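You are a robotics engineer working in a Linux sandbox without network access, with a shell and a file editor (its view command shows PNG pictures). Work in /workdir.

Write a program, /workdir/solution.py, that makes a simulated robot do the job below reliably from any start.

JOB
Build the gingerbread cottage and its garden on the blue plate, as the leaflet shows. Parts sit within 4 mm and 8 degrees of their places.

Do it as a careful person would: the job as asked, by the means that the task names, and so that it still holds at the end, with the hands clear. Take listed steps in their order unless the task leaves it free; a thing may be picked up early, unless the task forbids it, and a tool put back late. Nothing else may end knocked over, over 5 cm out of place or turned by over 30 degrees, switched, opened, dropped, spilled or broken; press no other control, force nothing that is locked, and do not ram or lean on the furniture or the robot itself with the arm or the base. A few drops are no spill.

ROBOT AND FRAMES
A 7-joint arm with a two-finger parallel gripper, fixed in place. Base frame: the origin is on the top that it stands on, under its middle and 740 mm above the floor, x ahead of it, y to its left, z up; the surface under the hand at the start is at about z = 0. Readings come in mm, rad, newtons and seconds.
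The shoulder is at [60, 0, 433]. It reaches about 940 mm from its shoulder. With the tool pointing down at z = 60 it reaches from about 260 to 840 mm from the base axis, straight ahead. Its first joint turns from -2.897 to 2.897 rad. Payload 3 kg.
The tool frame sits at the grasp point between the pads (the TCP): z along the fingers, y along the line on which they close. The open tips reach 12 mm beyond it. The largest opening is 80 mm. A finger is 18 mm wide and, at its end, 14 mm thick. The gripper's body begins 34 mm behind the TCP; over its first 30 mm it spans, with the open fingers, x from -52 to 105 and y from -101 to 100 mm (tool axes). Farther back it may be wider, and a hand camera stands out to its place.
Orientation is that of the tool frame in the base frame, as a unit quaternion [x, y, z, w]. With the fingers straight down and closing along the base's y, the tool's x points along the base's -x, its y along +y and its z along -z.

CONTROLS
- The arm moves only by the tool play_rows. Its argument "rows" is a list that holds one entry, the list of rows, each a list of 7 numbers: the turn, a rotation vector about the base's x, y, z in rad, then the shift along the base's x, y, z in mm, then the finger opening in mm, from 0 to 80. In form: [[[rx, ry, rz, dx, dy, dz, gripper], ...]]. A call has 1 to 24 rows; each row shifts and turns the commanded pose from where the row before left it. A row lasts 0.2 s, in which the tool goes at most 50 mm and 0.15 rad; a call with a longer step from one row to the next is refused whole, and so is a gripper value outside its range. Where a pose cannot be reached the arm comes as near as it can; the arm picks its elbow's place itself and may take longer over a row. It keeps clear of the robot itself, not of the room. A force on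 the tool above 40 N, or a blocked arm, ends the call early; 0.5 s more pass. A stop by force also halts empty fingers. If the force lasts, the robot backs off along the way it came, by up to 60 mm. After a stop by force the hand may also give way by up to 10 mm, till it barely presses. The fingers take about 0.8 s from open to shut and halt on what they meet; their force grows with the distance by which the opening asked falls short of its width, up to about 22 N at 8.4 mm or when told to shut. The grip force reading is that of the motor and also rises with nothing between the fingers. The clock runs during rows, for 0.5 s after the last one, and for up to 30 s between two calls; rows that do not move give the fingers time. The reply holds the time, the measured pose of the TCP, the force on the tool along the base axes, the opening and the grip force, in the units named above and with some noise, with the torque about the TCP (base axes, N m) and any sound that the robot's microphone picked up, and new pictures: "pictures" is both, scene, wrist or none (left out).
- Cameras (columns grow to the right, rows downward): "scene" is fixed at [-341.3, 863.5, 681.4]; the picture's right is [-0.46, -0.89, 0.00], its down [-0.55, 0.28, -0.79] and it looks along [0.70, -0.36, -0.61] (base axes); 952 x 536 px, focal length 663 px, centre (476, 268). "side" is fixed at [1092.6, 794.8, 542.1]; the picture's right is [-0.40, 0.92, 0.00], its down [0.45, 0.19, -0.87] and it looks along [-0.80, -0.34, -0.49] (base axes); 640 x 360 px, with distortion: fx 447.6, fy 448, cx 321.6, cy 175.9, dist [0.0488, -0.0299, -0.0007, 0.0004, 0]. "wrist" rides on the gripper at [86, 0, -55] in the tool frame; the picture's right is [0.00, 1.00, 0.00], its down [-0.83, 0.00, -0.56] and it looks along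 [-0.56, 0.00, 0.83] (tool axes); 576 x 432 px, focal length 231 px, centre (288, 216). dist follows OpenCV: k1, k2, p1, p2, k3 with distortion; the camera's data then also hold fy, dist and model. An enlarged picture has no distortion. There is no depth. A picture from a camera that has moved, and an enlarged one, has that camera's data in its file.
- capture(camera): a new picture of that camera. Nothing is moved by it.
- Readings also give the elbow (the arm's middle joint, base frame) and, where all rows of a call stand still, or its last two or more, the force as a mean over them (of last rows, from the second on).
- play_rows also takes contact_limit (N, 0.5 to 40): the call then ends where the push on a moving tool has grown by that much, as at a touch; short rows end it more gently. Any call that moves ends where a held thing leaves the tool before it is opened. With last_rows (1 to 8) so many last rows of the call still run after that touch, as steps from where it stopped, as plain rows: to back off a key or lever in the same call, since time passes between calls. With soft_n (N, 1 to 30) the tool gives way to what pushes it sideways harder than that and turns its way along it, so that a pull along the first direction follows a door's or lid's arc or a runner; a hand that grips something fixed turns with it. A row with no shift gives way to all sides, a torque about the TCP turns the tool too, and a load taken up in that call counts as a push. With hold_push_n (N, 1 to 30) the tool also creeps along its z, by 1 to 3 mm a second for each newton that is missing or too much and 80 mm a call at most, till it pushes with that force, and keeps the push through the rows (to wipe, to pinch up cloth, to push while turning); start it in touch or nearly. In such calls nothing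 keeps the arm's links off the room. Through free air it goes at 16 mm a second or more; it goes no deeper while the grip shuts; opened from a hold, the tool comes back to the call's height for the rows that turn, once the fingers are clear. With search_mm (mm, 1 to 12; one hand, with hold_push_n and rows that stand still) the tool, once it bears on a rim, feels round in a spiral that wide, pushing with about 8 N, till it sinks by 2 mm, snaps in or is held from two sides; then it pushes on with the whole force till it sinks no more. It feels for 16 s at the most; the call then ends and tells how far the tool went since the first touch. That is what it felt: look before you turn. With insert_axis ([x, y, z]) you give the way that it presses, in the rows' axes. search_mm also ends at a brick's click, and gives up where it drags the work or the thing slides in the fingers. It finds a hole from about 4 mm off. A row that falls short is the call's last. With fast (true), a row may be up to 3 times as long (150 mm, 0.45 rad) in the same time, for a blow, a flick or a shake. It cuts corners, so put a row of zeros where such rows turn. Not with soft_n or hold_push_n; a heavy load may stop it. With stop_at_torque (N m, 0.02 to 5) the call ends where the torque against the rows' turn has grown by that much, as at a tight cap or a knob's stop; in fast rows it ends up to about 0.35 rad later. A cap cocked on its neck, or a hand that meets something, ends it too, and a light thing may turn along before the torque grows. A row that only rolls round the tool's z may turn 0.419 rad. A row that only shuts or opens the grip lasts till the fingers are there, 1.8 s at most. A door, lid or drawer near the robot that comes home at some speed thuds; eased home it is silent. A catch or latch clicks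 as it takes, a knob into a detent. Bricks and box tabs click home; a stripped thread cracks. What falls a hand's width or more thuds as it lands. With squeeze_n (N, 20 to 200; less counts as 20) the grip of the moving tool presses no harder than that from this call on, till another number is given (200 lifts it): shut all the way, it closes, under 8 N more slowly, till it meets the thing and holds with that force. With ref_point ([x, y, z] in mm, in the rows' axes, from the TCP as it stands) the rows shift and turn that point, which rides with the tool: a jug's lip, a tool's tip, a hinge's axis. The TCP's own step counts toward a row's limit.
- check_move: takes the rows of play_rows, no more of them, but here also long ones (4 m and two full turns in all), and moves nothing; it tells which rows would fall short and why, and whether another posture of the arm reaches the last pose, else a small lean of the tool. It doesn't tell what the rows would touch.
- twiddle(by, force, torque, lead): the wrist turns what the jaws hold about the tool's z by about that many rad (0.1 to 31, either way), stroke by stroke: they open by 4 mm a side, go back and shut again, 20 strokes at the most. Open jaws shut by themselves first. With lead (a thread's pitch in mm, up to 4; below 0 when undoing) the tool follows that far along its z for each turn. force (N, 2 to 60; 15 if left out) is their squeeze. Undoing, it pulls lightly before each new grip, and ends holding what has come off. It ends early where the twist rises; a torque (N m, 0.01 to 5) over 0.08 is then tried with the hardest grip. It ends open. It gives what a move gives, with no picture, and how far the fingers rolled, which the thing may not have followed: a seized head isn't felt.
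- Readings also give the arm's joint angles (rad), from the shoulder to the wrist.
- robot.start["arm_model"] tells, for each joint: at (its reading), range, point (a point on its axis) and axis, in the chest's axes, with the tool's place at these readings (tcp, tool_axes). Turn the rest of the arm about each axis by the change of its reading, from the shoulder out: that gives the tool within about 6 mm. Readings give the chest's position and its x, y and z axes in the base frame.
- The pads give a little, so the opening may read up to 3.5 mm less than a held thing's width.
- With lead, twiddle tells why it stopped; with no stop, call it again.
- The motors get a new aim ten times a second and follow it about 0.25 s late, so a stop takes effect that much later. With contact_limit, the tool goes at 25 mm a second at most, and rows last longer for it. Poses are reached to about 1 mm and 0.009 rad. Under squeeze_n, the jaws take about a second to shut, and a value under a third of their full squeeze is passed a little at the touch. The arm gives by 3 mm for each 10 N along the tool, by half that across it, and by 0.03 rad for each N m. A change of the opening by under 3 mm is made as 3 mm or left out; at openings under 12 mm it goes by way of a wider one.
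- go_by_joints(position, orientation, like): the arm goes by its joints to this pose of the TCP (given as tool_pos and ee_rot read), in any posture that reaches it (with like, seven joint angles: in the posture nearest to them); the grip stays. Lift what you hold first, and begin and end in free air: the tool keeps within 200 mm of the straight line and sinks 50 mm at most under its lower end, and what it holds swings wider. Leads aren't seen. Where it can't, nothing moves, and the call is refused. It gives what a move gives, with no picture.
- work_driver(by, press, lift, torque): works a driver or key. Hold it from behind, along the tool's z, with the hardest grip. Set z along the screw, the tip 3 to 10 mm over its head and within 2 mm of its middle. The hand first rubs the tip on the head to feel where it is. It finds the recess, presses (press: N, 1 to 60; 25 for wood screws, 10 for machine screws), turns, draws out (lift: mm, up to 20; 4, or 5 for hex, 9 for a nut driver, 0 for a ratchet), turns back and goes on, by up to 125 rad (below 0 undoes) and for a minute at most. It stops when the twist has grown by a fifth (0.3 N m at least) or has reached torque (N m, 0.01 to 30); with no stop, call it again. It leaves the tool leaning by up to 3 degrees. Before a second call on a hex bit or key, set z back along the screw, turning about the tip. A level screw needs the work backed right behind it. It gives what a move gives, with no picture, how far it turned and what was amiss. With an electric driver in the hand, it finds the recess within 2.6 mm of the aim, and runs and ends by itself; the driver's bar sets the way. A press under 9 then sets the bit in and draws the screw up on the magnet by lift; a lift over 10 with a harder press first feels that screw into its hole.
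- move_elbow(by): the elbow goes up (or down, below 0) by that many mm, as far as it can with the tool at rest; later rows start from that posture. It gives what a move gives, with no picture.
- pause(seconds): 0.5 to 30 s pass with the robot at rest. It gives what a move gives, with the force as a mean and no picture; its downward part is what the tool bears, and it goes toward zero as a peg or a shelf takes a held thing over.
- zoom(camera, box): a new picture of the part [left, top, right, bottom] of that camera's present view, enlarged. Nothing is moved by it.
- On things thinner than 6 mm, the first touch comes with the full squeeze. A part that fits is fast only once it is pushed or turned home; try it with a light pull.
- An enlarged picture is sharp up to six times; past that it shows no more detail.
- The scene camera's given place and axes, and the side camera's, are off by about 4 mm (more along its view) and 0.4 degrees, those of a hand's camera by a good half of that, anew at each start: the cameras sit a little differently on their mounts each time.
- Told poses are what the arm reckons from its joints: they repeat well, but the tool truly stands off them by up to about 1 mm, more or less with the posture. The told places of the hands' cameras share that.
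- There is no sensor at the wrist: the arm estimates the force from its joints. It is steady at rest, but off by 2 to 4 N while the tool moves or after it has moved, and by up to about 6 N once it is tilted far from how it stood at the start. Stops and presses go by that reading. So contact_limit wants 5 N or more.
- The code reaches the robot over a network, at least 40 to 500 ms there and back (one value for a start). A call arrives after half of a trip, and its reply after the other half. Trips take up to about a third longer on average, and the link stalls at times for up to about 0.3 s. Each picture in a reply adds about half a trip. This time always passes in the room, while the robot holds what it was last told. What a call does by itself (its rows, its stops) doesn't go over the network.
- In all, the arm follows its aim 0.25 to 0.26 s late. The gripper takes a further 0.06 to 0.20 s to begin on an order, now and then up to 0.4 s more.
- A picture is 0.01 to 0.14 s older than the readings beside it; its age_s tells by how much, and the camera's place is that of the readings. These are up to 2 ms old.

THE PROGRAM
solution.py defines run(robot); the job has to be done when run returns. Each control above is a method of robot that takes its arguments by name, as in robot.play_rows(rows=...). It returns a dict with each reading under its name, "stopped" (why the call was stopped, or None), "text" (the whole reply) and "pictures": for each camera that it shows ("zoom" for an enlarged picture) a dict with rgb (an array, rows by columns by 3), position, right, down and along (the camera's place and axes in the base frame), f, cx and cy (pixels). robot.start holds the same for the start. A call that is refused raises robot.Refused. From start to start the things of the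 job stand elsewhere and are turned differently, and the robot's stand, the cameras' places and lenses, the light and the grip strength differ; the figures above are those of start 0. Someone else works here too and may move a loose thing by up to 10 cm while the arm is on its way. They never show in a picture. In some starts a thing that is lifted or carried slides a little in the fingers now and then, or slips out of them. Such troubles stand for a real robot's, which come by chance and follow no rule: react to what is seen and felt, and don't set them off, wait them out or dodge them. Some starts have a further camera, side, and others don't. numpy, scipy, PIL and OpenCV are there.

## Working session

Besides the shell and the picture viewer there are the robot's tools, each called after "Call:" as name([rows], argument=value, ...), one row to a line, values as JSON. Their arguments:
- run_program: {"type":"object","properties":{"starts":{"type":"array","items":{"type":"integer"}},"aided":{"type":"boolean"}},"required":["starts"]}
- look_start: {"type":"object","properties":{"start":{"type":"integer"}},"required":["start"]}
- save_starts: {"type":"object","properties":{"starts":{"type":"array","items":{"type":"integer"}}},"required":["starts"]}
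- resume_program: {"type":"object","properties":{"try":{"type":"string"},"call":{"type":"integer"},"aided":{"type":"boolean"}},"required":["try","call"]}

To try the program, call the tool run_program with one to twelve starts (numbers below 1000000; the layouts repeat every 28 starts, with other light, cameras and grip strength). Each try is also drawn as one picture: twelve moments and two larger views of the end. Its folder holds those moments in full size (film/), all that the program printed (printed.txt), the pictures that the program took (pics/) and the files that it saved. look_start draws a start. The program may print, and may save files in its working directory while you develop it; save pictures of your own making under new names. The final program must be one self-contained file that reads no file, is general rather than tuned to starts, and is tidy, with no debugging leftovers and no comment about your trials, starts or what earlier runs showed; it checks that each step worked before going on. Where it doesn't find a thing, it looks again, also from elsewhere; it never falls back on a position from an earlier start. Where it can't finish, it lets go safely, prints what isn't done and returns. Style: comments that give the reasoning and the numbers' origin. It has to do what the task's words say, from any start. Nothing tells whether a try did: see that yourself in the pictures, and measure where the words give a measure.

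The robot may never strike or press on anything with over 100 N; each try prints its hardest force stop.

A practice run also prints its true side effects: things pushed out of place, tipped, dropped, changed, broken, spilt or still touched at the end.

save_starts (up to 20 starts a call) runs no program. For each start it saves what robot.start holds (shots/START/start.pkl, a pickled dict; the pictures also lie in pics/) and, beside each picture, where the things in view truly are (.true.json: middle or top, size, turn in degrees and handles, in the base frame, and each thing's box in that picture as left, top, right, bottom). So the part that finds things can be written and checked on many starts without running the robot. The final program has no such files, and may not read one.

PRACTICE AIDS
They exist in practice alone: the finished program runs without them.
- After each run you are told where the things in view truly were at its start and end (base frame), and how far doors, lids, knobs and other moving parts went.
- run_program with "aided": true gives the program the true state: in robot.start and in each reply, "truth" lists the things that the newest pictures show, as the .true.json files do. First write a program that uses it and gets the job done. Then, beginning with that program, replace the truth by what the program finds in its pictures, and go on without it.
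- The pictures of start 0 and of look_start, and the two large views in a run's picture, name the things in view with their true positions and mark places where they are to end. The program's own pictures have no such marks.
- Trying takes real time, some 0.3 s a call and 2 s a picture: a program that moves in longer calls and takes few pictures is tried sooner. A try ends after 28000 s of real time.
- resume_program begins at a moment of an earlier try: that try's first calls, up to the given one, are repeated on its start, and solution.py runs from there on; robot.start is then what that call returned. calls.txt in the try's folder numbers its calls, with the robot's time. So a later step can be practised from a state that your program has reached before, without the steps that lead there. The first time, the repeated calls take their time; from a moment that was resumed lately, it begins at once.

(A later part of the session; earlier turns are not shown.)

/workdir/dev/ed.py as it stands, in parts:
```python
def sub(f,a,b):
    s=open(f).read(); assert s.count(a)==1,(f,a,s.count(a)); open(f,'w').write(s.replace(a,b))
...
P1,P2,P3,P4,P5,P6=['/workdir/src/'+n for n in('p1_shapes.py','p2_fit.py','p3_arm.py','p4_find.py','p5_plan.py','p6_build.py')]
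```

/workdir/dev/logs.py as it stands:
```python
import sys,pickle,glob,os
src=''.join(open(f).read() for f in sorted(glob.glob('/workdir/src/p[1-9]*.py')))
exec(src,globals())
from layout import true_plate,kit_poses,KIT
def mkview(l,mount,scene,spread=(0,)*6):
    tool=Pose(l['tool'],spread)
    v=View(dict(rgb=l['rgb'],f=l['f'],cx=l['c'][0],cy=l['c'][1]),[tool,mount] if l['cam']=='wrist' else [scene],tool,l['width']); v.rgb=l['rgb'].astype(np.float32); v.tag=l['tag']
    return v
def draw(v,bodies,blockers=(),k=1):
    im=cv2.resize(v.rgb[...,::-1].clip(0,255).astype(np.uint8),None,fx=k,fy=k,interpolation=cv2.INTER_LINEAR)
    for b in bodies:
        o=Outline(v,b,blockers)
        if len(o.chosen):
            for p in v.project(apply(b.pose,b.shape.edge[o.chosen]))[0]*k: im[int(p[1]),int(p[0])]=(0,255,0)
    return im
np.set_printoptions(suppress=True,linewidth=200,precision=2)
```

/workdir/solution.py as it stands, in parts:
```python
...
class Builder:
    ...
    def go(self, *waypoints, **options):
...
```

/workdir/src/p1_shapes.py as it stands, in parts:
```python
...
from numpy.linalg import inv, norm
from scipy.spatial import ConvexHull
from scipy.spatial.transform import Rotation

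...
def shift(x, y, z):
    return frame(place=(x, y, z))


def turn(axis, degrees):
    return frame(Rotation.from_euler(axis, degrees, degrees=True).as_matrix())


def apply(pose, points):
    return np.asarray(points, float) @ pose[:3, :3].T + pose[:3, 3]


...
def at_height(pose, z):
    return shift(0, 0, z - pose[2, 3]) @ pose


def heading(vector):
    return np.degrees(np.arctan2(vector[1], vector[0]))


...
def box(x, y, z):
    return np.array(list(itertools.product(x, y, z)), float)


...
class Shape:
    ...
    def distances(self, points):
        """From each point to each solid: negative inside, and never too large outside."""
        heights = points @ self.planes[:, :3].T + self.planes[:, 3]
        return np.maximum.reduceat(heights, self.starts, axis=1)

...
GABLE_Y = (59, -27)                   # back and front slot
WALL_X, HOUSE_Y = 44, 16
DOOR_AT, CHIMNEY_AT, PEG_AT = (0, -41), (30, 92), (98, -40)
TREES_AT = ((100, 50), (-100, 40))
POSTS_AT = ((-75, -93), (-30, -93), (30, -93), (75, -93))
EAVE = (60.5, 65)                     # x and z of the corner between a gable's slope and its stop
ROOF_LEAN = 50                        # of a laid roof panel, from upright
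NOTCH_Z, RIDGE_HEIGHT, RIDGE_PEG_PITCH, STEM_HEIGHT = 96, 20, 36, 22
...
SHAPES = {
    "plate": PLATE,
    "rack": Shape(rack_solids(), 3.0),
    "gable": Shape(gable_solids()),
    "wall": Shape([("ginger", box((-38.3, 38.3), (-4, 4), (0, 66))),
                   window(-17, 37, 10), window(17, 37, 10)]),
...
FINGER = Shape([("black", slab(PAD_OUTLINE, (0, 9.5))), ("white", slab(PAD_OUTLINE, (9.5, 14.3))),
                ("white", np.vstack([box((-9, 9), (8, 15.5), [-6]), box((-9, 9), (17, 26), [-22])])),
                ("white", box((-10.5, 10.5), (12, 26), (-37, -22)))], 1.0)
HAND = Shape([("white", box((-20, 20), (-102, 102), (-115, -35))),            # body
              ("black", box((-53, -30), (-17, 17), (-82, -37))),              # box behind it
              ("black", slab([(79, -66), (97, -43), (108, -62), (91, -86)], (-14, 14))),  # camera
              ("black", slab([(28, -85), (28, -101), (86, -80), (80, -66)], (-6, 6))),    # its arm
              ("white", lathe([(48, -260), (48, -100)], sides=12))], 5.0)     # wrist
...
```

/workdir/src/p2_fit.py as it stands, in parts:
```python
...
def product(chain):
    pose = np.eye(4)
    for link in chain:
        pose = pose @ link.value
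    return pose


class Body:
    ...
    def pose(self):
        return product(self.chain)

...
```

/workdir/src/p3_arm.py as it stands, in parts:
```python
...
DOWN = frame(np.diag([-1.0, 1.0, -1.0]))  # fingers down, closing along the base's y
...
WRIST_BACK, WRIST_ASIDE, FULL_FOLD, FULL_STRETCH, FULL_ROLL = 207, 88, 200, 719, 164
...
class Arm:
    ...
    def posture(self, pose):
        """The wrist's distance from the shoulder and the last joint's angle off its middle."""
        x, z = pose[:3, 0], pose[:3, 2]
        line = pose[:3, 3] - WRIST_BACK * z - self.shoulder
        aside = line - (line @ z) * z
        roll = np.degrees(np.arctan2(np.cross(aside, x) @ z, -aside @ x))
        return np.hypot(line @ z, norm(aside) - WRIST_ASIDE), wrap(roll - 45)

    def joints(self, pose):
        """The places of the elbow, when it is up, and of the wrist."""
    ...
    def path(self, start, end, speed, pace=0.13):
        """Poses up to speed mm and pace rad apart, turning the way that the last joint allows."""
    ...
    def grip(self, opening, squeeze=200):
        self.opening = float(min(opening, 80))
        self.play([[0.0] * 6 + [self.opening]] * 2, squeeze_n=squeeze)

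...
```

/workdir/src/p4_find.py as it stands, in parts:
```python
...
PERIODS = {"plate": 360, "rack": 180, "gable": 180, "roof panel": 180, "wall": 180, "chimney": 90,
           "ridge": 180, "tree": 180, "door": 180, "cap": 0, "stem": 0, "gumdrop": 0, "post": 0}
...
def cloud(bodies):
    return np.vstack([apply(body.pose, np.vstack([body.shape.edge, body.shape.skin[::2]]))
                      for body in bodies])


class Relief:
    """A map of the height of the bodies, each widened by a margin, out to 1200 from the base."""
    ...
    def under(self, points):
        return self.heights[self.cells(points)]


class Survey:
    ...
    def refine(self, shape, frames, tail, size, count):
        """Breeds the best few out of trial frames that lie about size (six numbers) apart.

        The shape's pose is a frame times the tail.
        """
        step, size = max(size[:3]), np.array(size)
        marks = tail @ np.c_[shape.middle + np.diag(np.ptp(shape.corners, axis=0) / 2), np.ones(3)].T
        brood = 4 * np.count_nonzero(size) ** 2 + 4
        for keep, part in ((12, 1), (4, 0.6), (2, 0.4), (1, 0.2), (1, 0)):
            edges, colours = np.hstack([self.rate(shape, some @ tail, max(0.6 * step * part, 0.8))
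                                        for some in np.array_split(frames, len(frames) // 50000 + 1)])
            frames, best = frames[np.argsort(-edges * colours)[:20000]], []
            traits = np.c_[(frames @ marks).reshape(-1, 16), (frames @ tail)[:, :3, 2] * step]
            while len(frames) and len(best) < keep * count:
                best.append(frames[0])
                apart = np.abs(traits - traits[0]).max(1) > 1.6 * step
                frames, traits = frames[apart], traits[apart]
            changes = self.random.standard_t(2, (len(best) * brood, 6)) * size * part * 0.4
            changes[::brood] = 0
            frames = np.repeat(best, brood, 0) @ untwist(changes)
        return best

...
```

```bash
cd /workdir && cat dev/harness.py mk.py dev/ed.py dev/lg.sh dev/mont.py; sed -n '/^def sift\|^class Survey/,$p' old/src_v1/p4_find.py | sed -n '/def propose/,$p' | head -120; ls dev runs shots
```

```text
# ======================= development harness (not part of the final program) =================
import pickle,base64,time,traceback,os,sys
np.set_printoptions(suppress=True,linewidth=220,precision=2)
LOGF=open('log.txt','w'); T0=time.time(); CALLS=[0]; ROB=[None]; REC=[]
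def L(*a): print('%3d %4.0f'%(CALLS[0],ROB[0].clock if ROB[0] else 0),*a,file=LOGF,flush=True)
class Rob:
    def __init__(s,r): s.r=r; s.start=r.start; s.Refused=r.Refused; s.clock=r.start['clock']; s.last=r.start; s.truth=r.start.get('truth'); s.b=None
    def __getattr__(s,n):
        def f(**k):
            CALLS[0]+=1; o=getattr(s.r,n)(**k)
            if 'clock' in o: s.clock=o['clock']; s.last=o
            if 'truth' in o: s.truth=o['truth']
            if n=='zoom': REC.append({k:v for k,v in o['pictures']['zoom'].items()})
            if o.get('stopped'): L('STOP',n,o['stopped'][:150].replace('the force on the tool changed by as much as was asked','touch').split('; the commanded')[0],o.get('wrist_force'))
            extra=[x for x in o['text'].split('\n') if x.split(':')[0] not in('clock','tool_pos','ee_rot','wrist_force','ft_torque','width','grasp_force','joint angles','elbow','chest position','chest axes',"joints allow a turn about the tool's z of")]
            extra=[x for x in extra if not x.startswith(('mean force','stopped'))]
            if extra and n=='play_rows': L('TEXT',extra)
            if n=='check_move' and (CALLS[0]<8 or 'would fall short' in o['text']): L('CHECK',o['text'][:260])
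            return o
        return f
def overlay(v,bodies,blockers):
    im=v.rgb[...,::-1].clip(0,255).astype(np.uint8).copy()
    for b in bodies:
        o=Outline(v,b,blockers)
        if len(o.chosen):
            for p in v.project(apply(b.pose,b.shape.edge[o.chosen]))[0]: cv2.circle(im,(int(p[0]),int(p[1])),1,(0,255,0),-1)
    return cv2.resize(im,(int(im.shape[1]*432/im.shape[0]),432),interpolation=cv2.INTER_AREA)
VIEWS=[]
_look=Arm.look
def look(s,*a,**k):
    v=_look(s,*a,**k); VIEWS.append(v); del VIEWS[:-4]; return v
Arm.look=look
def save(tag,views,bodies,blockers): cv2.imwrite('v%03d_%s.jpg'%(CALLS[0],tag.replace(' ','')),np.hstack([overlay(v,bodies,blockers) for v in views]),[1,85])
def record(st,tag): pickle.dump(dict(st=st,tag=tag,truth=ROB[0].truth,pics=[dict(p,rgb=cv2.imencode('.jpg',p['rgb'],[1,97])[1]) for p in REC]),open('m%03d.pkl'%CALLS[0],'wb'))
_ml=Builder.measure_loose
def ml(s,part):
    st=state(s,s.loose.index(part)); del REC[:]
    r=_ml(s,part); record(st,'loose'); l=part.chain[0]; L(' loose %.2f'%r,twist(inv(l.guess)@l.value)[[0,1,2,5]]); save('loose_'+part.kind,VIEWS[-1:],[part],s.things); return r
Builder.measure_loose=ml
_ms=Builder.measure_site
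def ms(s,step,part=None):
    st=state(s,[x is step for x in STEPS].index(True)); del REC[:]
    r=_ms(s,step,part); record(st,'built' if part else 'held'); pl=s.plate.chain[0]; b=part or s.held(VIEWS[-2].tool); l=b.chain[-1] if part else s.load[1]
    L(' built' if part else ' held ',np.array(r),'plate',twist(inv(pl.guess)@pl.value)[[0,1,2,5]],'part',twist(inv(step.seat)@l.value) if part else twist(l.value))
    save(('built_' if part else 'held_')+step.kind,VIEWS[-2:],[b,s.plate],s.things+[b]); return r
Builder.measure_site=ms
_grip=Arm.grip
PIN=[]
def grip_(s,o,**k):
    f=ROB[0].last['wrist_force']; p=s.pose; _grip(s,o,**k)
    if PIN: PIN.append('%.1f/%.1f'%(s.width,s.force) if s.force>0.3 else '%.1f'%s.width)
    else: L(' grip',o,'->',s.width,ROB[0].last['grasp_force'],'force',f,ROB[0].last['wrist_force'],'moved',twist(inv(p)@s.pose)[:3])
Arm.grip=grip_
_pinch=Arm.pinch
def pinch_(s,w):
    PIN.append(' pinch'); _pinch(s,w); L(PIN[0],len(PIN)-1,*PIN[1:][-7:]); del PIN[:]
Arm.pinch=pinch_
_move=Arm.move
def move_(s,w,**k):
    r=_move(s,w,**k); e=twist(inv(w)@s.pose)
    if ('contact_limit' in k and k['speed']<4) or norm(e[:3])>2: L(' move',k,'err',(s.pose-w)[:3,3],e[3:],'w',s.width,s.force)
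    return r
Arm.move=move_
_ex=Survey.find
def ex(s,kind,count,*a):
    r=_ex(s,kind,count,*a)
    if len(r)<count or not ROB[0].b.plate or ROB[0].b.built: L(' find',kind,count,[p.pose[:3,3].round().tolist() for p in r])
    return r
Survey.find=ex
_seek=Builder.seek
def seek(s,views,*a):
    st=state(s,0); n=len(s.loose); _seek(s,views,*a); L(' seek',n,'->',len(s.loose)); 
    ims=[overlay(v,s.loose,s.things) for v in views]; ims=[cv2.resize(i,(448,336),interpolation=cv2.INTER_AREA) for i in ims]; ims+=[ims[0]*0]*(-len(ims)%3)
    cv2.imwrite('v%03d_seek.jpg'%CALLS[0],np.vstack([np.hstack(ims[i:i+3]) for i in range(0,len(ims),3)]),[1,85])
    pickle.dump(dict(st=st,truth=ROB[0].truth,views=[dict(rgb=cv2.imencode('.jpg',v.rgb.round().astype(np.uint8),[1,97])[1],f=v.f,c=v.centre,tool=v.tool.value,cam='wrist' if len(v.camera)>1 else 'scene',width=s.arm.width) for v in views]),open('s%03d.pkl'%CALLS[0],'wb'))
Builder.seek=seek
_cal=Builder.calibrate
def cal(s):
    P=s.plate.pose; q=_cal(s); L('cal %.2f'%q,twist(inv(P)@s.plate.pose),twist(inv(MOUNT)@s.arm.mount.value),s.plate.pose[:3,3]); return q
Builder.calibrate=cal
_gb=Builder.go_back; LASTE=[None]
def gb(s):
    if sys.exc_info()[1] is not LASTE[0]: LASTE[0]=sys.exc_info()[1]; L('TROUBLE',str(LASTE[0])[:60],s.arm.pose[:3,3]); snap(s)
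    _gb(s)
Builder.go_back=gb
def snap(b):
    for c in('wrist','scene'): b.arm.look(c,apply(b.arm.pose,box((-80,80),(-80,80),(-20,150))))
    save('trouble',VIEWS[-2:],[],[])
def dump(b,n): pickle.dump(state(b,n),open('state%02d.pkl'%n,'wb'))
def state(b,n):
    return dict(pose=b.arm.pose,width=b.arm.width,load=b.load and (b.load[0],b.load[1].value,b.load[2]),n=n,calls=CALLS[0],mount=b.arm.mount.value,scene=b.arm.scene.value,off=b.arm.told_offset,opening=b.arm.opening,lenses={k:dict(v,rgb=v['rgb'].shape) for k,v in b.arm.lenses.items()},shoulder=b.arm.shoulder,
        plate=b.plate.pose,loose=[(p.kind,p.pose) for p in b.loose],built=[(p.kind,p.chain[-1].value) for p in b.built])
def run(robot):
    r=ROB[0]=Rob(robot)
    if STATE:
        st=pickle.loads(base64.b64decode(STATE)); CALLS[0]=st['calls']; first=st['n']
        r.start=dict(r.start,pictures={k:dict(v,rgb=np.zeros(v['rgb'],np.uint8)) for k,v in st['lenses'].items()},arm_model=dict(point=[0,st['shoulder']]))
        r.start['chest position']=np.zeros(3)
        if 'tool_pos' not in r.start: r.start.update(robot.pause(seconds=0.5),pictures=r.start['pictures']); r.start['chest position']=np.zeros(3); CALLS[0]+=1
        r.last=r.start
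        b=r.b=Builder(r); b.arm.mount=Pose(st['mount']); b.arm.scene=Pose(st['scene']); b.arm.told_offset=st['off']; b.arm.opening=st['opening']
        b.plate=Part('plate',Pose(st['plate'])); b.loose=[Part(k,Pose(p)) for k,p in st['loose']]
        for k,p in st['built']: b.built.append(Part(k,*b.base([s for s in STEPS if s.kind==k][0]).chain,Pose(p)))
    else:
        first=0; b=r.b=Builder(r); b.find_plate(); b.survey_mat()
    try:
        for n in range(first,LAST):
            k=STEPS[n].kind; have=[p.kind for p in b.built]
            if (k in('roof panel','ridge') and have.count('gable')<2) or (k=='gumdrop' and 'ridge' not in have) or (k=='cap' and 'stem' not in have): continue
            dump(b,n); L('STEP',n,k,'real %.0f'%(time.time()-T0))
            try: b.do(STEPS[n])
            except Trouble as e:
                L('FAILED',e); print('failed',n,e)
                if b.load: raise
        b.go(b.raised(b.arm.pose))
    except Trouble as e:
        L('FAILED',e); print('failed',n,e); snap(b)
    L('END real %.0f'%(time.time()-T0))
import sys,glob,base64,pickle
# mk.py [last] [state file]
last=int(sys.argv[1]) if len(sys.argv)>1 else 20
st=open(sys.argv[2],'rb').read() if len(sys.argv)>2 else b''
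s=''.join(open(f).read() for f in sorted(glob.glob('/workdir/src/p[1-9]*.py')))+open('/workdir/dev/harness.py').read()
open('/workdir/solution.py','w').write(s+'LAST=%d\nSTATE=%r\n'%(last,base64.b64encode(st).decode()))
if st: print('call',pickle.loads(st)['calls'])
def sub(f,a,b):
    s=open(f).read(); assert s.count(a)==1,(f,a,s.count(a)); open(f,'w').write(s.replace(a,b))
def between(f,a,b,new):
    s=open(f).read(); i=s.index(a); j=s.index(b,i) if b else len(s); open(f,'w').write(s[:i]+new+s[j:])
P1,P2,P3,P4,P5,P6=['/workdir/src/'+n for n in('p1_shapes.py','p2_fit.py','p3_arm.py','p4_find.py','p5_plan.py','p6_build.py')]
#!/bin/bash
# lg.sh run from to
sed -n "/$2/,/${3:-END}/p" runs/$1/log.txt | grep -v 'loose 0.[89]\|loose 1.0' | sed 's/plate \[[^]]*\] //; s/{[^}]*} //; s/ force \[.*//; s/  */ /g; s/stopped in row/row/; s/; the commanded.*//' | cut -c1-${4:-130}
import sys,cv2,glob,numpy as np
# mont.py dir pattern... -> dev/a.jpg
d=sys.argv[1]; fs=[f for p in sys.argv[2:] for f in sorted(glob.glob(f'{d}/{p}*.jpg'))]
ims=[cv2.imread(f) for f in fs]; W=max(1344,max(i.shape[1] for i in ims)); rows=[]; cur=[]
for f,i in zip(fs,ims):
    cv2.putText(i,f.split('/')[-1],(4,14),0,0.5,(0,255,255),1)
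    if sum(c.shape[1] for c in cur)+i.shape[1]>W: rows.append(cur); cur=[]
    cur.append(i)
rows.append(cur)
out=np.vstack([np.pad(np.hstack(r),((0,0),(0,W-sum(c.shape[1] for c in r)),(0,0))) for r in rows])
cv2.imwrite('/workdir/dev/a.jpg',out,[1,88])
    def propose(self, shape, rest, period, centre, half_size, count):
        """The best few poses in an area about a centre pose, with yaws up to this period."""
        step = np.clip(shape.radius / 15, 3, 10)
        grid = np.mgrid[-half_size[0]:half_size[0]:step, -half_size[1]:half_size[1]:step, :1]
        places = apply(centre, grid.reshape(3, -1).T)[:, :2]
        yaws = np.arange(0, max(period, 1), 7.5)
        places = places[np.argsort(-self.promise(shape, rest, places))[:48000 // len(yaws)]]
        trials = np.c_[np.repeat(places, len(yaws), 0), np.tile(yaws, len(places))]
        size = np.array([step, step, min(period, 7.5)])
        for keep, part in ((12 * count, 1), (4 * count, 0.6), (2 * count, 0.4), (count, 0.2), (count, 0)):
            edges, colours = self.rate(shape, self.poses(trials, rest), max(0.6 * step * part, 0.8))
            trials, best = trials[np.argsort(-edges * colours)], []
            while len(trials) and len(best) < keep:
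                best.append(trials[0])
                apart = np.abs(trials - trials[0])
                apart[:, 2] = np.minimum(apart[:, 2], np.abs(period - apart[:, 2]))
                trials = trials[(apart > 1.6 * size).any(1)]
            trials = np.repeat(best, 40, 0)
            trials += self.random.standard_t(2, trials.shape) * size * part * 0.4
            trials[::40] = best
        return self.poses(np.array(best), rest)

    def fits_in(self, part):
        """Whether the part's inside stays out of everything that is known."""
        inside = (part.shape.skin - 2 * part.shape.normal)[::len(part.shape.skin) // 300 + 1]
        return all((body.shape.distances(apply(inv(body.pose) @ part.pose, inside)).min(1) < 0).mean()
                   < 0.05 for body in self.known)

    def examine(self, kind, pose, lift):
        """Measures a proposal. Returns its merit, which is 0 if it is mistaken, and the part."""
        spin = min(PERIODS[kind], 3)
        part = Part(kind, Pose(pose, (3, 3, 0.5 + lift, 0, 0, spin)))
        sights, link = [(view, part) for view in self.views], part.chain[0]
        adjust(sights, [link], (2.5, 2, 1.5), self.known)
        link.value[2, 3] = pose[2, 3] + lift * np.sign(link.value[2, 3] - pose[2, 3])
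        match = adjust(sights, [link.loosen(2, 2, 0.5, 0, 0, spin)], (1.5, 1), self.known)
        (edges,), (colours,) = self.rate(part.shape, part.pose[None], 0.8)
        return match * edges * colours * (match > 0.5 and edges > 0.22 and colours > 0.4), part

    def find(self, kind, count, centre, half_size):
        """Up to count standing things of this kind that were not known yet."""
        # A biscuit may stand in a rack or on the mat, so it is first sought half way between.
        lift = RACK_THICKNESS / 2 * (kind in BISCUITS)
        rest = shift(0, 0, lift - SHAPES[kind].corners[:, 2].min())
        poses = self.propose(SHAPES[kind], rest, PERIODS[kind], centre, half_size, count + 3)
        found = []
        for merit, part in sorted((self.examine(kind, pose, lift) for pose in poses),
                                  key=lambda rated: -rated[0]):
            if merit > 0 and len(found) < count and self.fits_in(part):
                found.append(part)
                self.add(part)
        if 0 < len(found) < count:  # the others may have been half hidden by these
            found += self.find(kind, count - len(found), centre, half_size)
        return found
dev:
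a.jpg
a.png
b.jpg
b.png
c.png
cal.py
cal0.pkl
cal1.pkl
cal3.pkl
cal6.pkl
cal8.pkl
calib0.pkl
calib1.pkl
calib10.pkl
calib12.pkl
calib20.pkl
calib22.pkl
calib25.pkl
calib26.pkl
calib3.pkl
calib6.pkl
calib8.pkl
calib9.pkl
cands.pkl
cands.py
col.py
col2.py
d.png
data.py
e.png
ed.py
exp_frag.py
exp_grip.py
exp_ridge.py
exp_slip.py
explib.py
f2.py
f3.py
f4.py
f5.py
f6.py
f7.py
fitplate.py
harness.py
held_old.py
l7.pkl
layout.py
lg.sh
logs.py
mfit.py
mont.py
o1
o2
ov.py
ov0.jpg
ov1.jpg
plan.txt
plate18.pkl
plate18b.pkl
prog1.py
prog2.py
prog3.py
prog4.py
rack.py
rack2.py
rec.py
rel.py
sc14.pkl
score.py
show.py
show2.py
t.py
tcal.py
tfind.py
theld_old.py
tleaf.py
tools.py
tplan.py
tplate.py

runs:
002_start1
004_start14
005_start14
006_start18
007_start18
008_start0
008_start1
008_start10
008_start12
008_start20
008_start22
008_start25
008_start26
008_start3
008_start6
008_start8
008_start9
009_start0
010_start0
011_start0
012_start0
013_start0
014_start0
015_start0
016_start0
017_start3
018_start3
019_start3
020_start3
021_start3
022_start0
022_start1
022_start6
023_start0
023_start3
024_start0
024_start3
025_start3
025_start6
026_start0
026_start1
026_start3
026_start6
027_start0
028_start1
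028_start6
029_start2
029_start3
029_start4
029_start5
030_start1
030_start3
030_start5
030_start6

shots:
0
1
10
11
12
13
14
15
16
17
18
19
2
20
21
22
23
24
25
26
27
3
4
5
6
7
8
9
```

View /workdir/start0/pics/000_scene.png

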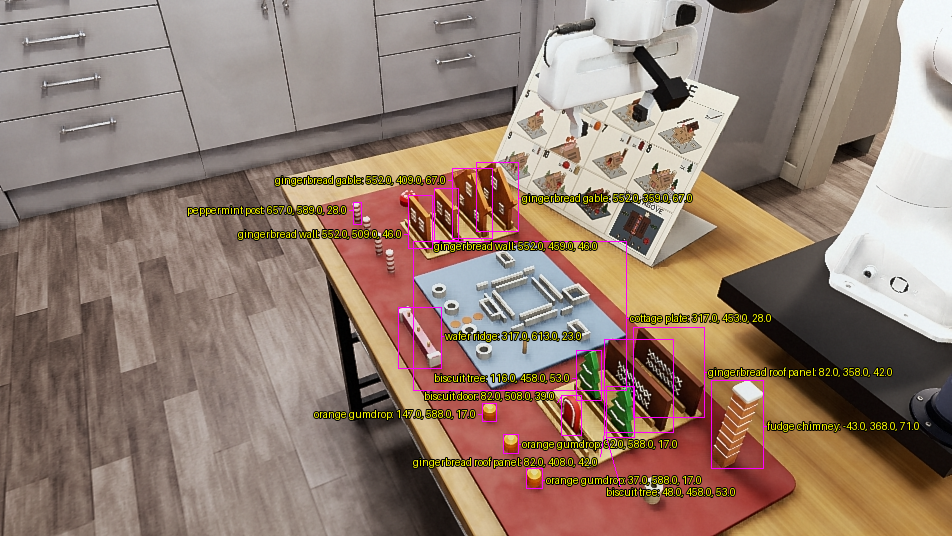

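```bash
cd /workdir && cat > src/p5_plan.py <<'EOF'


# ---------------------------------------------------------------------------------------------
# The leaflet's steps.

class Step:
    """A part's seat on its base, and ways there. A way ends with the entry and the release."""

    def __init__(self, kind, seat, ways, base="plate"):
        self.kind, self.seat, self.ways, self.base = kind, seat, ways, base


def lowered(kind, seat, depth=12, drop=0, base="plate"):
    """Straight down, from 5 over a slot or peg of this depth. The part may drop the last bit."""
    ways = [[shift(0, 0, z) @ seat for z in (depth + 5, end)] for end in sorted({0, drop})]
    return Step(kind, seat, ways, base)


def wall_step(x):
    # A wall has 0.7 to spare at each gable. Turned by 25 degrees it has 2.6, so it goes turned
    # past the gables' slopes, which are 79 high there, and is squared up between them.
    seat = shift(x, HOUSE_Y, 0) @ turn("z", 90)
    stages = ((90, 25), (55, 25), (50, 0), (17, 0), (0, 0))
    return Step("wall", seat, [[shift(0, 0, z) @ seat @ turn("z", yaw) for z, yaw in stages]])


def roof_step(yaw):
    # With a panel held by its faces, the hand would hit the house at the roof's full lean. So
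    # the panel is set into the eaves' stops 15 degrees steeper, which puts its inner corner
    # 8 sin 15 = 2.1 up the slope, and the opening fingers lay it down.
    slope = (shift(0, HOUSE_Y, 0) @ turn("z", yaw) @ shift(0, -EAVE[0], EAVE[1])
             @ turn("x", -ROOF_LEAN))
    releases = [slope @ shift(0, 0, up) @ turn("x", steeper) @ shift(0, -4, 0)
                for up, steeper in ((1.5, 0), (2.1, 15))]
    return Step("roof panel", slope @ shift(0, -4, 0),
                [[shift(0, 0, 15) @ release, release] for release in releases])


def door_step():
    # The roof and the ridge hang over the door's slot, so the door comes in from the front.
    seat = shift(*DOOR_AT, 0)
    return Step("door", seat, [[shift(0, y, z) @ seat for y, z in ((-35, 20), (0, 17), (0, 0))]])


STEPS = ([lowered("gable", shift(0, y, 0)) for y in GABLE_Y]
         + [wall_step(x) for x in (-WALL_X, WALL_X)]
         + [roof_step(yaw) for yaw in (-90, 90)]
         + [lowered("ridge", shift(0, HOUSE_Y, NOTCH_Z) @ turn("z", 90))]
         + [lowered("gumdrop", shift(k * RIDGE_PEG_PITCH, 0, RIDGE_HEIGHT), 9, base="ridge")
            for k in (1, 0, -1)]
         + [lowered("chimney", shift(*CHIMNEY_AT, 0)), door_step()]
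         + [lowered("tree", shift(*at, 0)) for at in TREES_AT]
         + [lowered("post", shift(*at, 0), drop=4) for at in POSTS_AT]
         + [lowered("stem", shift(*PEG_AT, 0), 32, drop=15),
            lowered("cap", shift(*PEG_AT, STEM_HEIGHT), 10)])

# A part that cannot go to its seat in one move is stood on the mat and taken anew: upright if
# that can be done, else turned by so many degrees about its y, onto a side or an end.
SIDES = {"gable": (73.3,), "wall": (90,), "ridge": (90,)}


def spins(kind):
    """The turns that leave a part looking the same."""
    return [turn("z", yaw) for yaw in range(0, 360, PERIODS[kind] or 10)]


def misfit(kind, pose):
    """How far a part at this pose is from one at the origin, in mm and in degrees."""
    middle, period = SHAPES[kind].middle, PERIODS[kind]
    tilt = np.degrees(np.arccos(np.clip(pose[2, 2], -1, 1)))
    yaw = (heading(pose[:, 0]) + period / 2) % period - period / 2 if period else 0
    return norm(apply(pose, middle) - middle), np.hypot(tilt, yaw)


# ---------------------------------------------------------------------------------------------
# The ways to hold the parts.

class Grip(NamedTuple):
    width: float
    pose: np.ndarray  # of the tool in the part's frame
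    cost: float


def grips(width, pads, leans, yaws=(0,), cost=0.0):
    """Grips from above a frame that has the pads' middle, where their grooves cross, as origin.

    The fingers close along its yawed y and lean about that; a positive lean raises the camera.
    """
    return [Grip(width, pads @ turn("z", yaw) @ DOWN @ turn("y", lean) @ shift(0, 0, -3),
                 cost + abs(lean) / 40) for yaw in yaws for lean in leans]


def lying(width, x, z, thickness=8, slant=0):
    """Grips on a part that lies on its face or side; the fingers close along its slanted x.

    The finger tips stay 1.5 over the ground, and the hand leans as far as it can down there,
    so that it can still keep off the ground when the part stands.
    """
    pads = shift(x, min(0, thickness / 2 - 11.8), z) @ turn("y", slant) @ turn("x", 90)
    return grips(width, pads, (0, -24, 36), (90, 270), cost=3)


# The first grips of each kind take it as deep as the hand has room, so that it may slide a bit.
GRIPS = {
    "gable": (grips(8, shift(0, 0, 78), (0, 20, -20))
              + grips(8, shift(31, 0, 72), [36], cost=2)
              + grips(8, shift(31, 0, 72), [-36], [180], cost=2)
              + lying(7.4, 69.8, 70.4, slant=40) + lying(7.4, -69.8, 70.4, slant=-40)),  # stops
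    "wall": (grips(8, shift(0, 0, 52), [-10]) + grips(8, shift(0, 0, 59), (0, -20, 20), cost=1)
             + grips(8, shift(27, 0, 55), [45], cost=2)
             + grips(8, shift(27, 0, 55), [-45], [180], cost=2)
             + lying(76.6, 0, 52) + lying(66, 0, 33, slant=90)),
    "roof panel": (grips(8, shift(0, 0, 46), (0, 20, -20))
                   + grips(8, shift(0, 0, 52), (0, 20, -20), cost=1) + lying(58, 0, 29, slant=90)),
    "ridge": (grips(12, shift(0, 0, 23), [0]) + grips(12, shift(0, 0, 13), (-24, 36), cost=3)
              + lying(20, 18, 10, 18, slant=90) + lying(20, -18, 10, 18, slant=90)),
    "gumdrop": grips(17.1, shift(0, 0, 11), [0]) + lying(17.1, 0, 8, 18),
    "chimney": grips(19.45, shift(0, 0, 103), (0, 20, -20)) + lying(19.45, 0, 75, 22),
    "door": grips(30, shift(0, 3.5, 37), (46, 50, 55), [90]) + lying(30, 0, 37),
    "tree": grips(8, shift(0, 0, 59), (0, -20, 20)) + lying(36, 0, 43) + lying(24, 0, 63),
    "post": grips(12, shift(0, 0, 33), (-15, 45, -45)) + lying(12, 0, 35, 12),
    "stem": grips(19.45, shift(0, 0, 12.5), (35, 45)) + lying(19.45, 0, 17, 20),
    "cap": grips(35.1, shift(0, 0, 12), (0, -15, 35, 45)) + lying(35.1, 0, 8, 36),
}
FIRM = ("gable", "wall", "roof panel", "post")  # these bear the jaws' 20 N; the rest are pinched
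HOVER = 60  # this far back from a grasp, the wrist camera has the part in its middle


def wide(grip):
    """The opening with which the fingers go down beside a part."""
    return min(80, grip.width + 14)


def slack(kind, grip):
    """The opening with which the fingers let a part go."""
    return min(80, grip.width + {"roof panel": 16, "ridge": 6, "chimney": 12}.get(kind, 8))


class Room:
    """The things that the arm and its load have to keep clear of."""

    def __init__(self, arm, bodies, floor):
        self.arm, self.floor, self.points = arm, floor, cloud(bodies)
        self.tree, self.relief = KDTree(self.points[::10]), Relief(bodies, floor, 16)

    def gap(self, tool, opening):
        """The least gap between the arm and the things or the floor, counted up to 8."""
        spine = np.vstack([np.linspace(*self.arm.joints(tool), 8), apply(tool, (0, 0, -WRIST_BACK))])
        tips = apply(tool, box((-5, 5), (-opening / 2 - 14, opening / 2 + 14), [12]))
        gap = min(8, self.tree.query(spine)[0].min() - 60, spine[:, 2].min() - self.floor - 60,
                  apply(tool, HAND.corners)[:, 2].min() - self.floor,
                  tips[:, 2].min() - self.floor + 3)  # a tip may all but touch the mat
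        if gap < 0:
            return gap
        local = apply(inv(tool), self.points[(np.abs(self.points - tool[:3, 3]) < 220).all(1)])
        body = local[(local[:, 2] < -27) & (np.abs(local[:, :2]) < 116).all(1)]
        local[:, 1] = np.abs(local[:, 1]) - opening / 2
        finger = local[(np.abs(local - (0, 13, -12)) < (19, 21, 33)).all(1)]
        return min(HAND.distances(body).min(initial=gap), FINGER.distances(finger).min(initial=gap))

    def cost(self, tools, opening):
        """Rates tool poses: about 1 where a margin gets thin, and infinite where it is gone."""
        if max(tool[2, 2] for tool in tools) > -0.25:  # leaning by over 75 degrees
            return np.inf
        postures = np.abs([self.arm.posture(tool) for tool in tools])
        fold, (stretch, roll) = postures[:, 0].min(), postures.max(0)
        if fold < FULL_FOLD or stretch > FULL_STRETCH - 1 or roll > FULL_ROLL - 8:
            return np.inf
        gap = 8
        for tool in tools:
            gap = min(gap, self.gap(tool, opening))
            if gap < -1:  # the measurements' own error
                return np.inf
        return (((8 - gap) / 5) ** 4 + np.exp((stretch - FULL_STRETCH + 20) / 20)
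                + np.exp((FULL_FOLD + 40 - fold) / 25) + np.exp((roll - FULL_ROLL + 25) / 12))

    def grasps(self, part, grip):
        """Pairs of a cost and a tool pose in the part's frame, for taking it with this grip."""
        rated = [(self.cost([part.pose @ grasp @ shift(0, 0, -back) for back in (0, 25, HOVER)],
                            wide(grip)), grasp)
                 for grasp in (spin @ grip.pose for spin in spins(part.kind))]
        return [pair for pair in rated if pair[0] < np.inf]

    def routes(self, step, base, grasp, opening):
        """Pairs of a cost and a way on the base, for a part that has the tool at this grasp."""
        rated = []
        for (number, way), spin in itertools.product(enumerate(step.ways), spins(step.kind)):
            route = [pose @ spin for pose in way]
            tools = [base @ pose @ grasp for pose in (*route[::-1], shift(0, 0, 30) @ route[0])]
            rated.append((self.cost(tools, opening) + number, route))
        return [pair for pair in rated if pair[0] < np.inf]

    def over(self, tools, load):
        """The poses, raised till the hand and the load's points pass 20 over all that is near."""
        points = np.vstack([HAND.edge[::4], box((-9, 9), np.linspace(-55, 55, 8), [12]), load])
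        needed = []
        for tool in tools:
            placed = apply(tool, points)
            needed.append(tool[2, 3] + max(0, 20 + (self.relief.under(placed) - placed[:, 2]).max()))
        # The way rises early, sinks late, and has no dips.
        needed = maximum_filter1d(needed, 3)
        heights = np.minimum(np.maximum.accumulate(needed), np.maximum.accumulate(needed[::-1])[::-1])
        return [at_height(tool, height) for tool, height in zip(tools, heights)]
EOF
python3 - <<'EOF'
import sys; sys.path.insert(0,'/workdir/dev')
from ed import *
sub(P1,"from scipy.spatial import ConvexHull\n","from scipy.ndimage import maximum_filter1d\nfrom scipy.spatial import ConvexHull, KDTree\n")
sub(P4,"reshape(-1, 16)","reshape(-1, 12)")
EOF
cat dev/cands.py dev/tplan.py dev/rec.py | head -120; cat shots/0/pics/*scene*.true.json | head -c 900
```

```text
from held_old import *
from multiprocessing import Pool
def job(f):
    r=load_held(f)
    if r is None: return None
    V,part,slide,things=r; slide.value=np.eye(4); t=time.time()
    res=measure(V,part,slide.loosen(2,.2,2,.5,3,.5),(10,0,22,0,15,0),things)
    return f[8:-4],part.kind,time.time()-t,[dict(s=s,m=m,t=twist(v)) for s,m,v in res]
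if __name__=='__main__':
    F=[x for a in('029_start[2345]/m*','028_start[16]/m*') for x in sorted(glob.glob('../runs/'+a))]
    with Pool(2) as p: R=[r for r in p.map(job,F,4) if r]
    pickle.dump(R,open('cands.pkl','wb')); print(len(R),np.mean([r[2] for r in R]))
from logs import *
from layout import start_truth
import time
class R: pass
class Part(Body):
    def __init__(s,k,*c): super().__init__(SHAPES[k],*c); s.kind=k
for s in map(int,sys.argv[1:]):
    r=R(); r.start=pickle.load(open(f'../shots/{s}/start.pkl','rb')); arm=Arm(r); P=start_truth(s)
    loose=[Part(k,Pose(p)) for k,p in kit_poses(P)]; built=[Body(PLATE,Pose(P))]
    print('start',s)
    for st in STEPS:
        part=min([p for p in loose if p.kind==st.kind],key=lambda p:norm(p.pose[:2,3]-arm.shoulder[:2])); t=time.time()
        things=[b for b in loose+built if b is not part]
        B=P if st.base=='plate' else P@STEPS[6].seat; way=[B@w for w in st.way]; c=choose_grasps(arm,part,way,things,8)
        if not c: print(st.kind,'NONE')
        else:
            a,b=c[0]; g=GRIPS[st.kind]; pts=cloud(things)
            print('%-10s lean %4.0f pick yaw %4.0f %s gap %.1f | place yaw %4.0f %s gap %.1f  n=%d %.1fs'%(st.kind,yaw_and_lean(a)[1][1],yaw_and_lean(a)[0],np.round(arm.posture(part.pose@a)),clearance(part.pose@a,g.width+14,pts,8),yaw_and_lean(b)[0],np.round(arm.posture(way[-1]@b)),min(clearance(w@b,g.width+2*g.play,pts,8) for w in way),len(c),time.time()-t))
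        loose.remove(part); built.append(Part(st.kind,Pose(B@st.seat)))
from logs import *
import time
def builder(st):
    class A: pass
    b=Builder.__new__(Builder); b.arm=Arm.__new__(Arm); a=b.arm
    a.mount=Pose(st['mount']); a.scene=Pose(st['scene']); a.shoulder=st['shoulder']; a.told_offset=st['off']; a.pose=st['pose']; a.width=st['width']; a.opening=st['opening']; a.aim=None
    a.lenses={k:dict(v,rgb=np.zeros(v['rgb'],np.uint8)) for k,v in st['lenses'].items()}
    a.elbow=st.get('elbow',a.joints(a.pose)[0])
    return b
def views_of(d,a):
    V=[]
    for p in d['pics']:
        p=dict(p,rgb=cv2.imdecode(p['rgb'],1)); wrist=p['rgb'].shape[1]/p['rgb'].shape[0]<1.5
        if wrist: a.pose=shift(*-a.told_offset)@camera_pose(p)@inv(MOUNT)
        tool=Pose(a.pose); V.append(View(p,[tool,a.mount] if wrist else [a.scene],tool,a.width,a.limbs()))
    return V
def sheet(ims,n=3,size=(448,336),f='a.jpg'):
    ims=[cv2.resize(i,size,interpolation=cv2.INTER_AREA) for i in ims]; ims+=[ims[0]*0]*(-len(ims)%n)
    cv2.imwrite(f,np.vstack([np.hstack(ims[i:i+n]) for i in range(0,len(ims),n)]),[1,88])
{"time_s": 0.0, "things": [{"name": "cottage plate", "centre": [317.0, 453.0, 28.0], "size": [270.0, 226.0, 40.0], "yaw": -180.0, "tilt": 0, "foot_top_z": [8.0, 48.0], "box": [413, 241, 626, 390]}, {"name": "gingerbread gable", "centre": [552.0, 409.0, 67.0], "size": [144.0, 8.0, 108.0], "yaw": -180.0, "tilt": 0, "foot_top_z": [13.0, 121.0], "box": [452, 168, 492, 238]}, {"name": "gingerbread gable", "centre": [552.0, 359.0, 67.0], "size": [144.0, 8.0, 108.0], "yaw": -180.0, "tilt": 0, "foot_top_z": [13.0, 121.0], "box": [476, 162, 518, 231]}, {"name": "gingerbread wall", "centre": [552.0, 509.0, 46.0], "size": [77.0, 8.0, 66.0], "yaw": -180.0, "tilt": 0, "foot_top_z": [13.0, 79.0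], "box": [408, 195, 432, 248]}, {"name": "gingerbread wall", "centre": [552.0, 459.0, 46.0], "size": [77.0, 8.0, 66.0], "yaw": -180.0, "tilt": 0, "foot_top_z": [13.0, 79.0], "box": [434, 188, 458, 240]}, {"name
```

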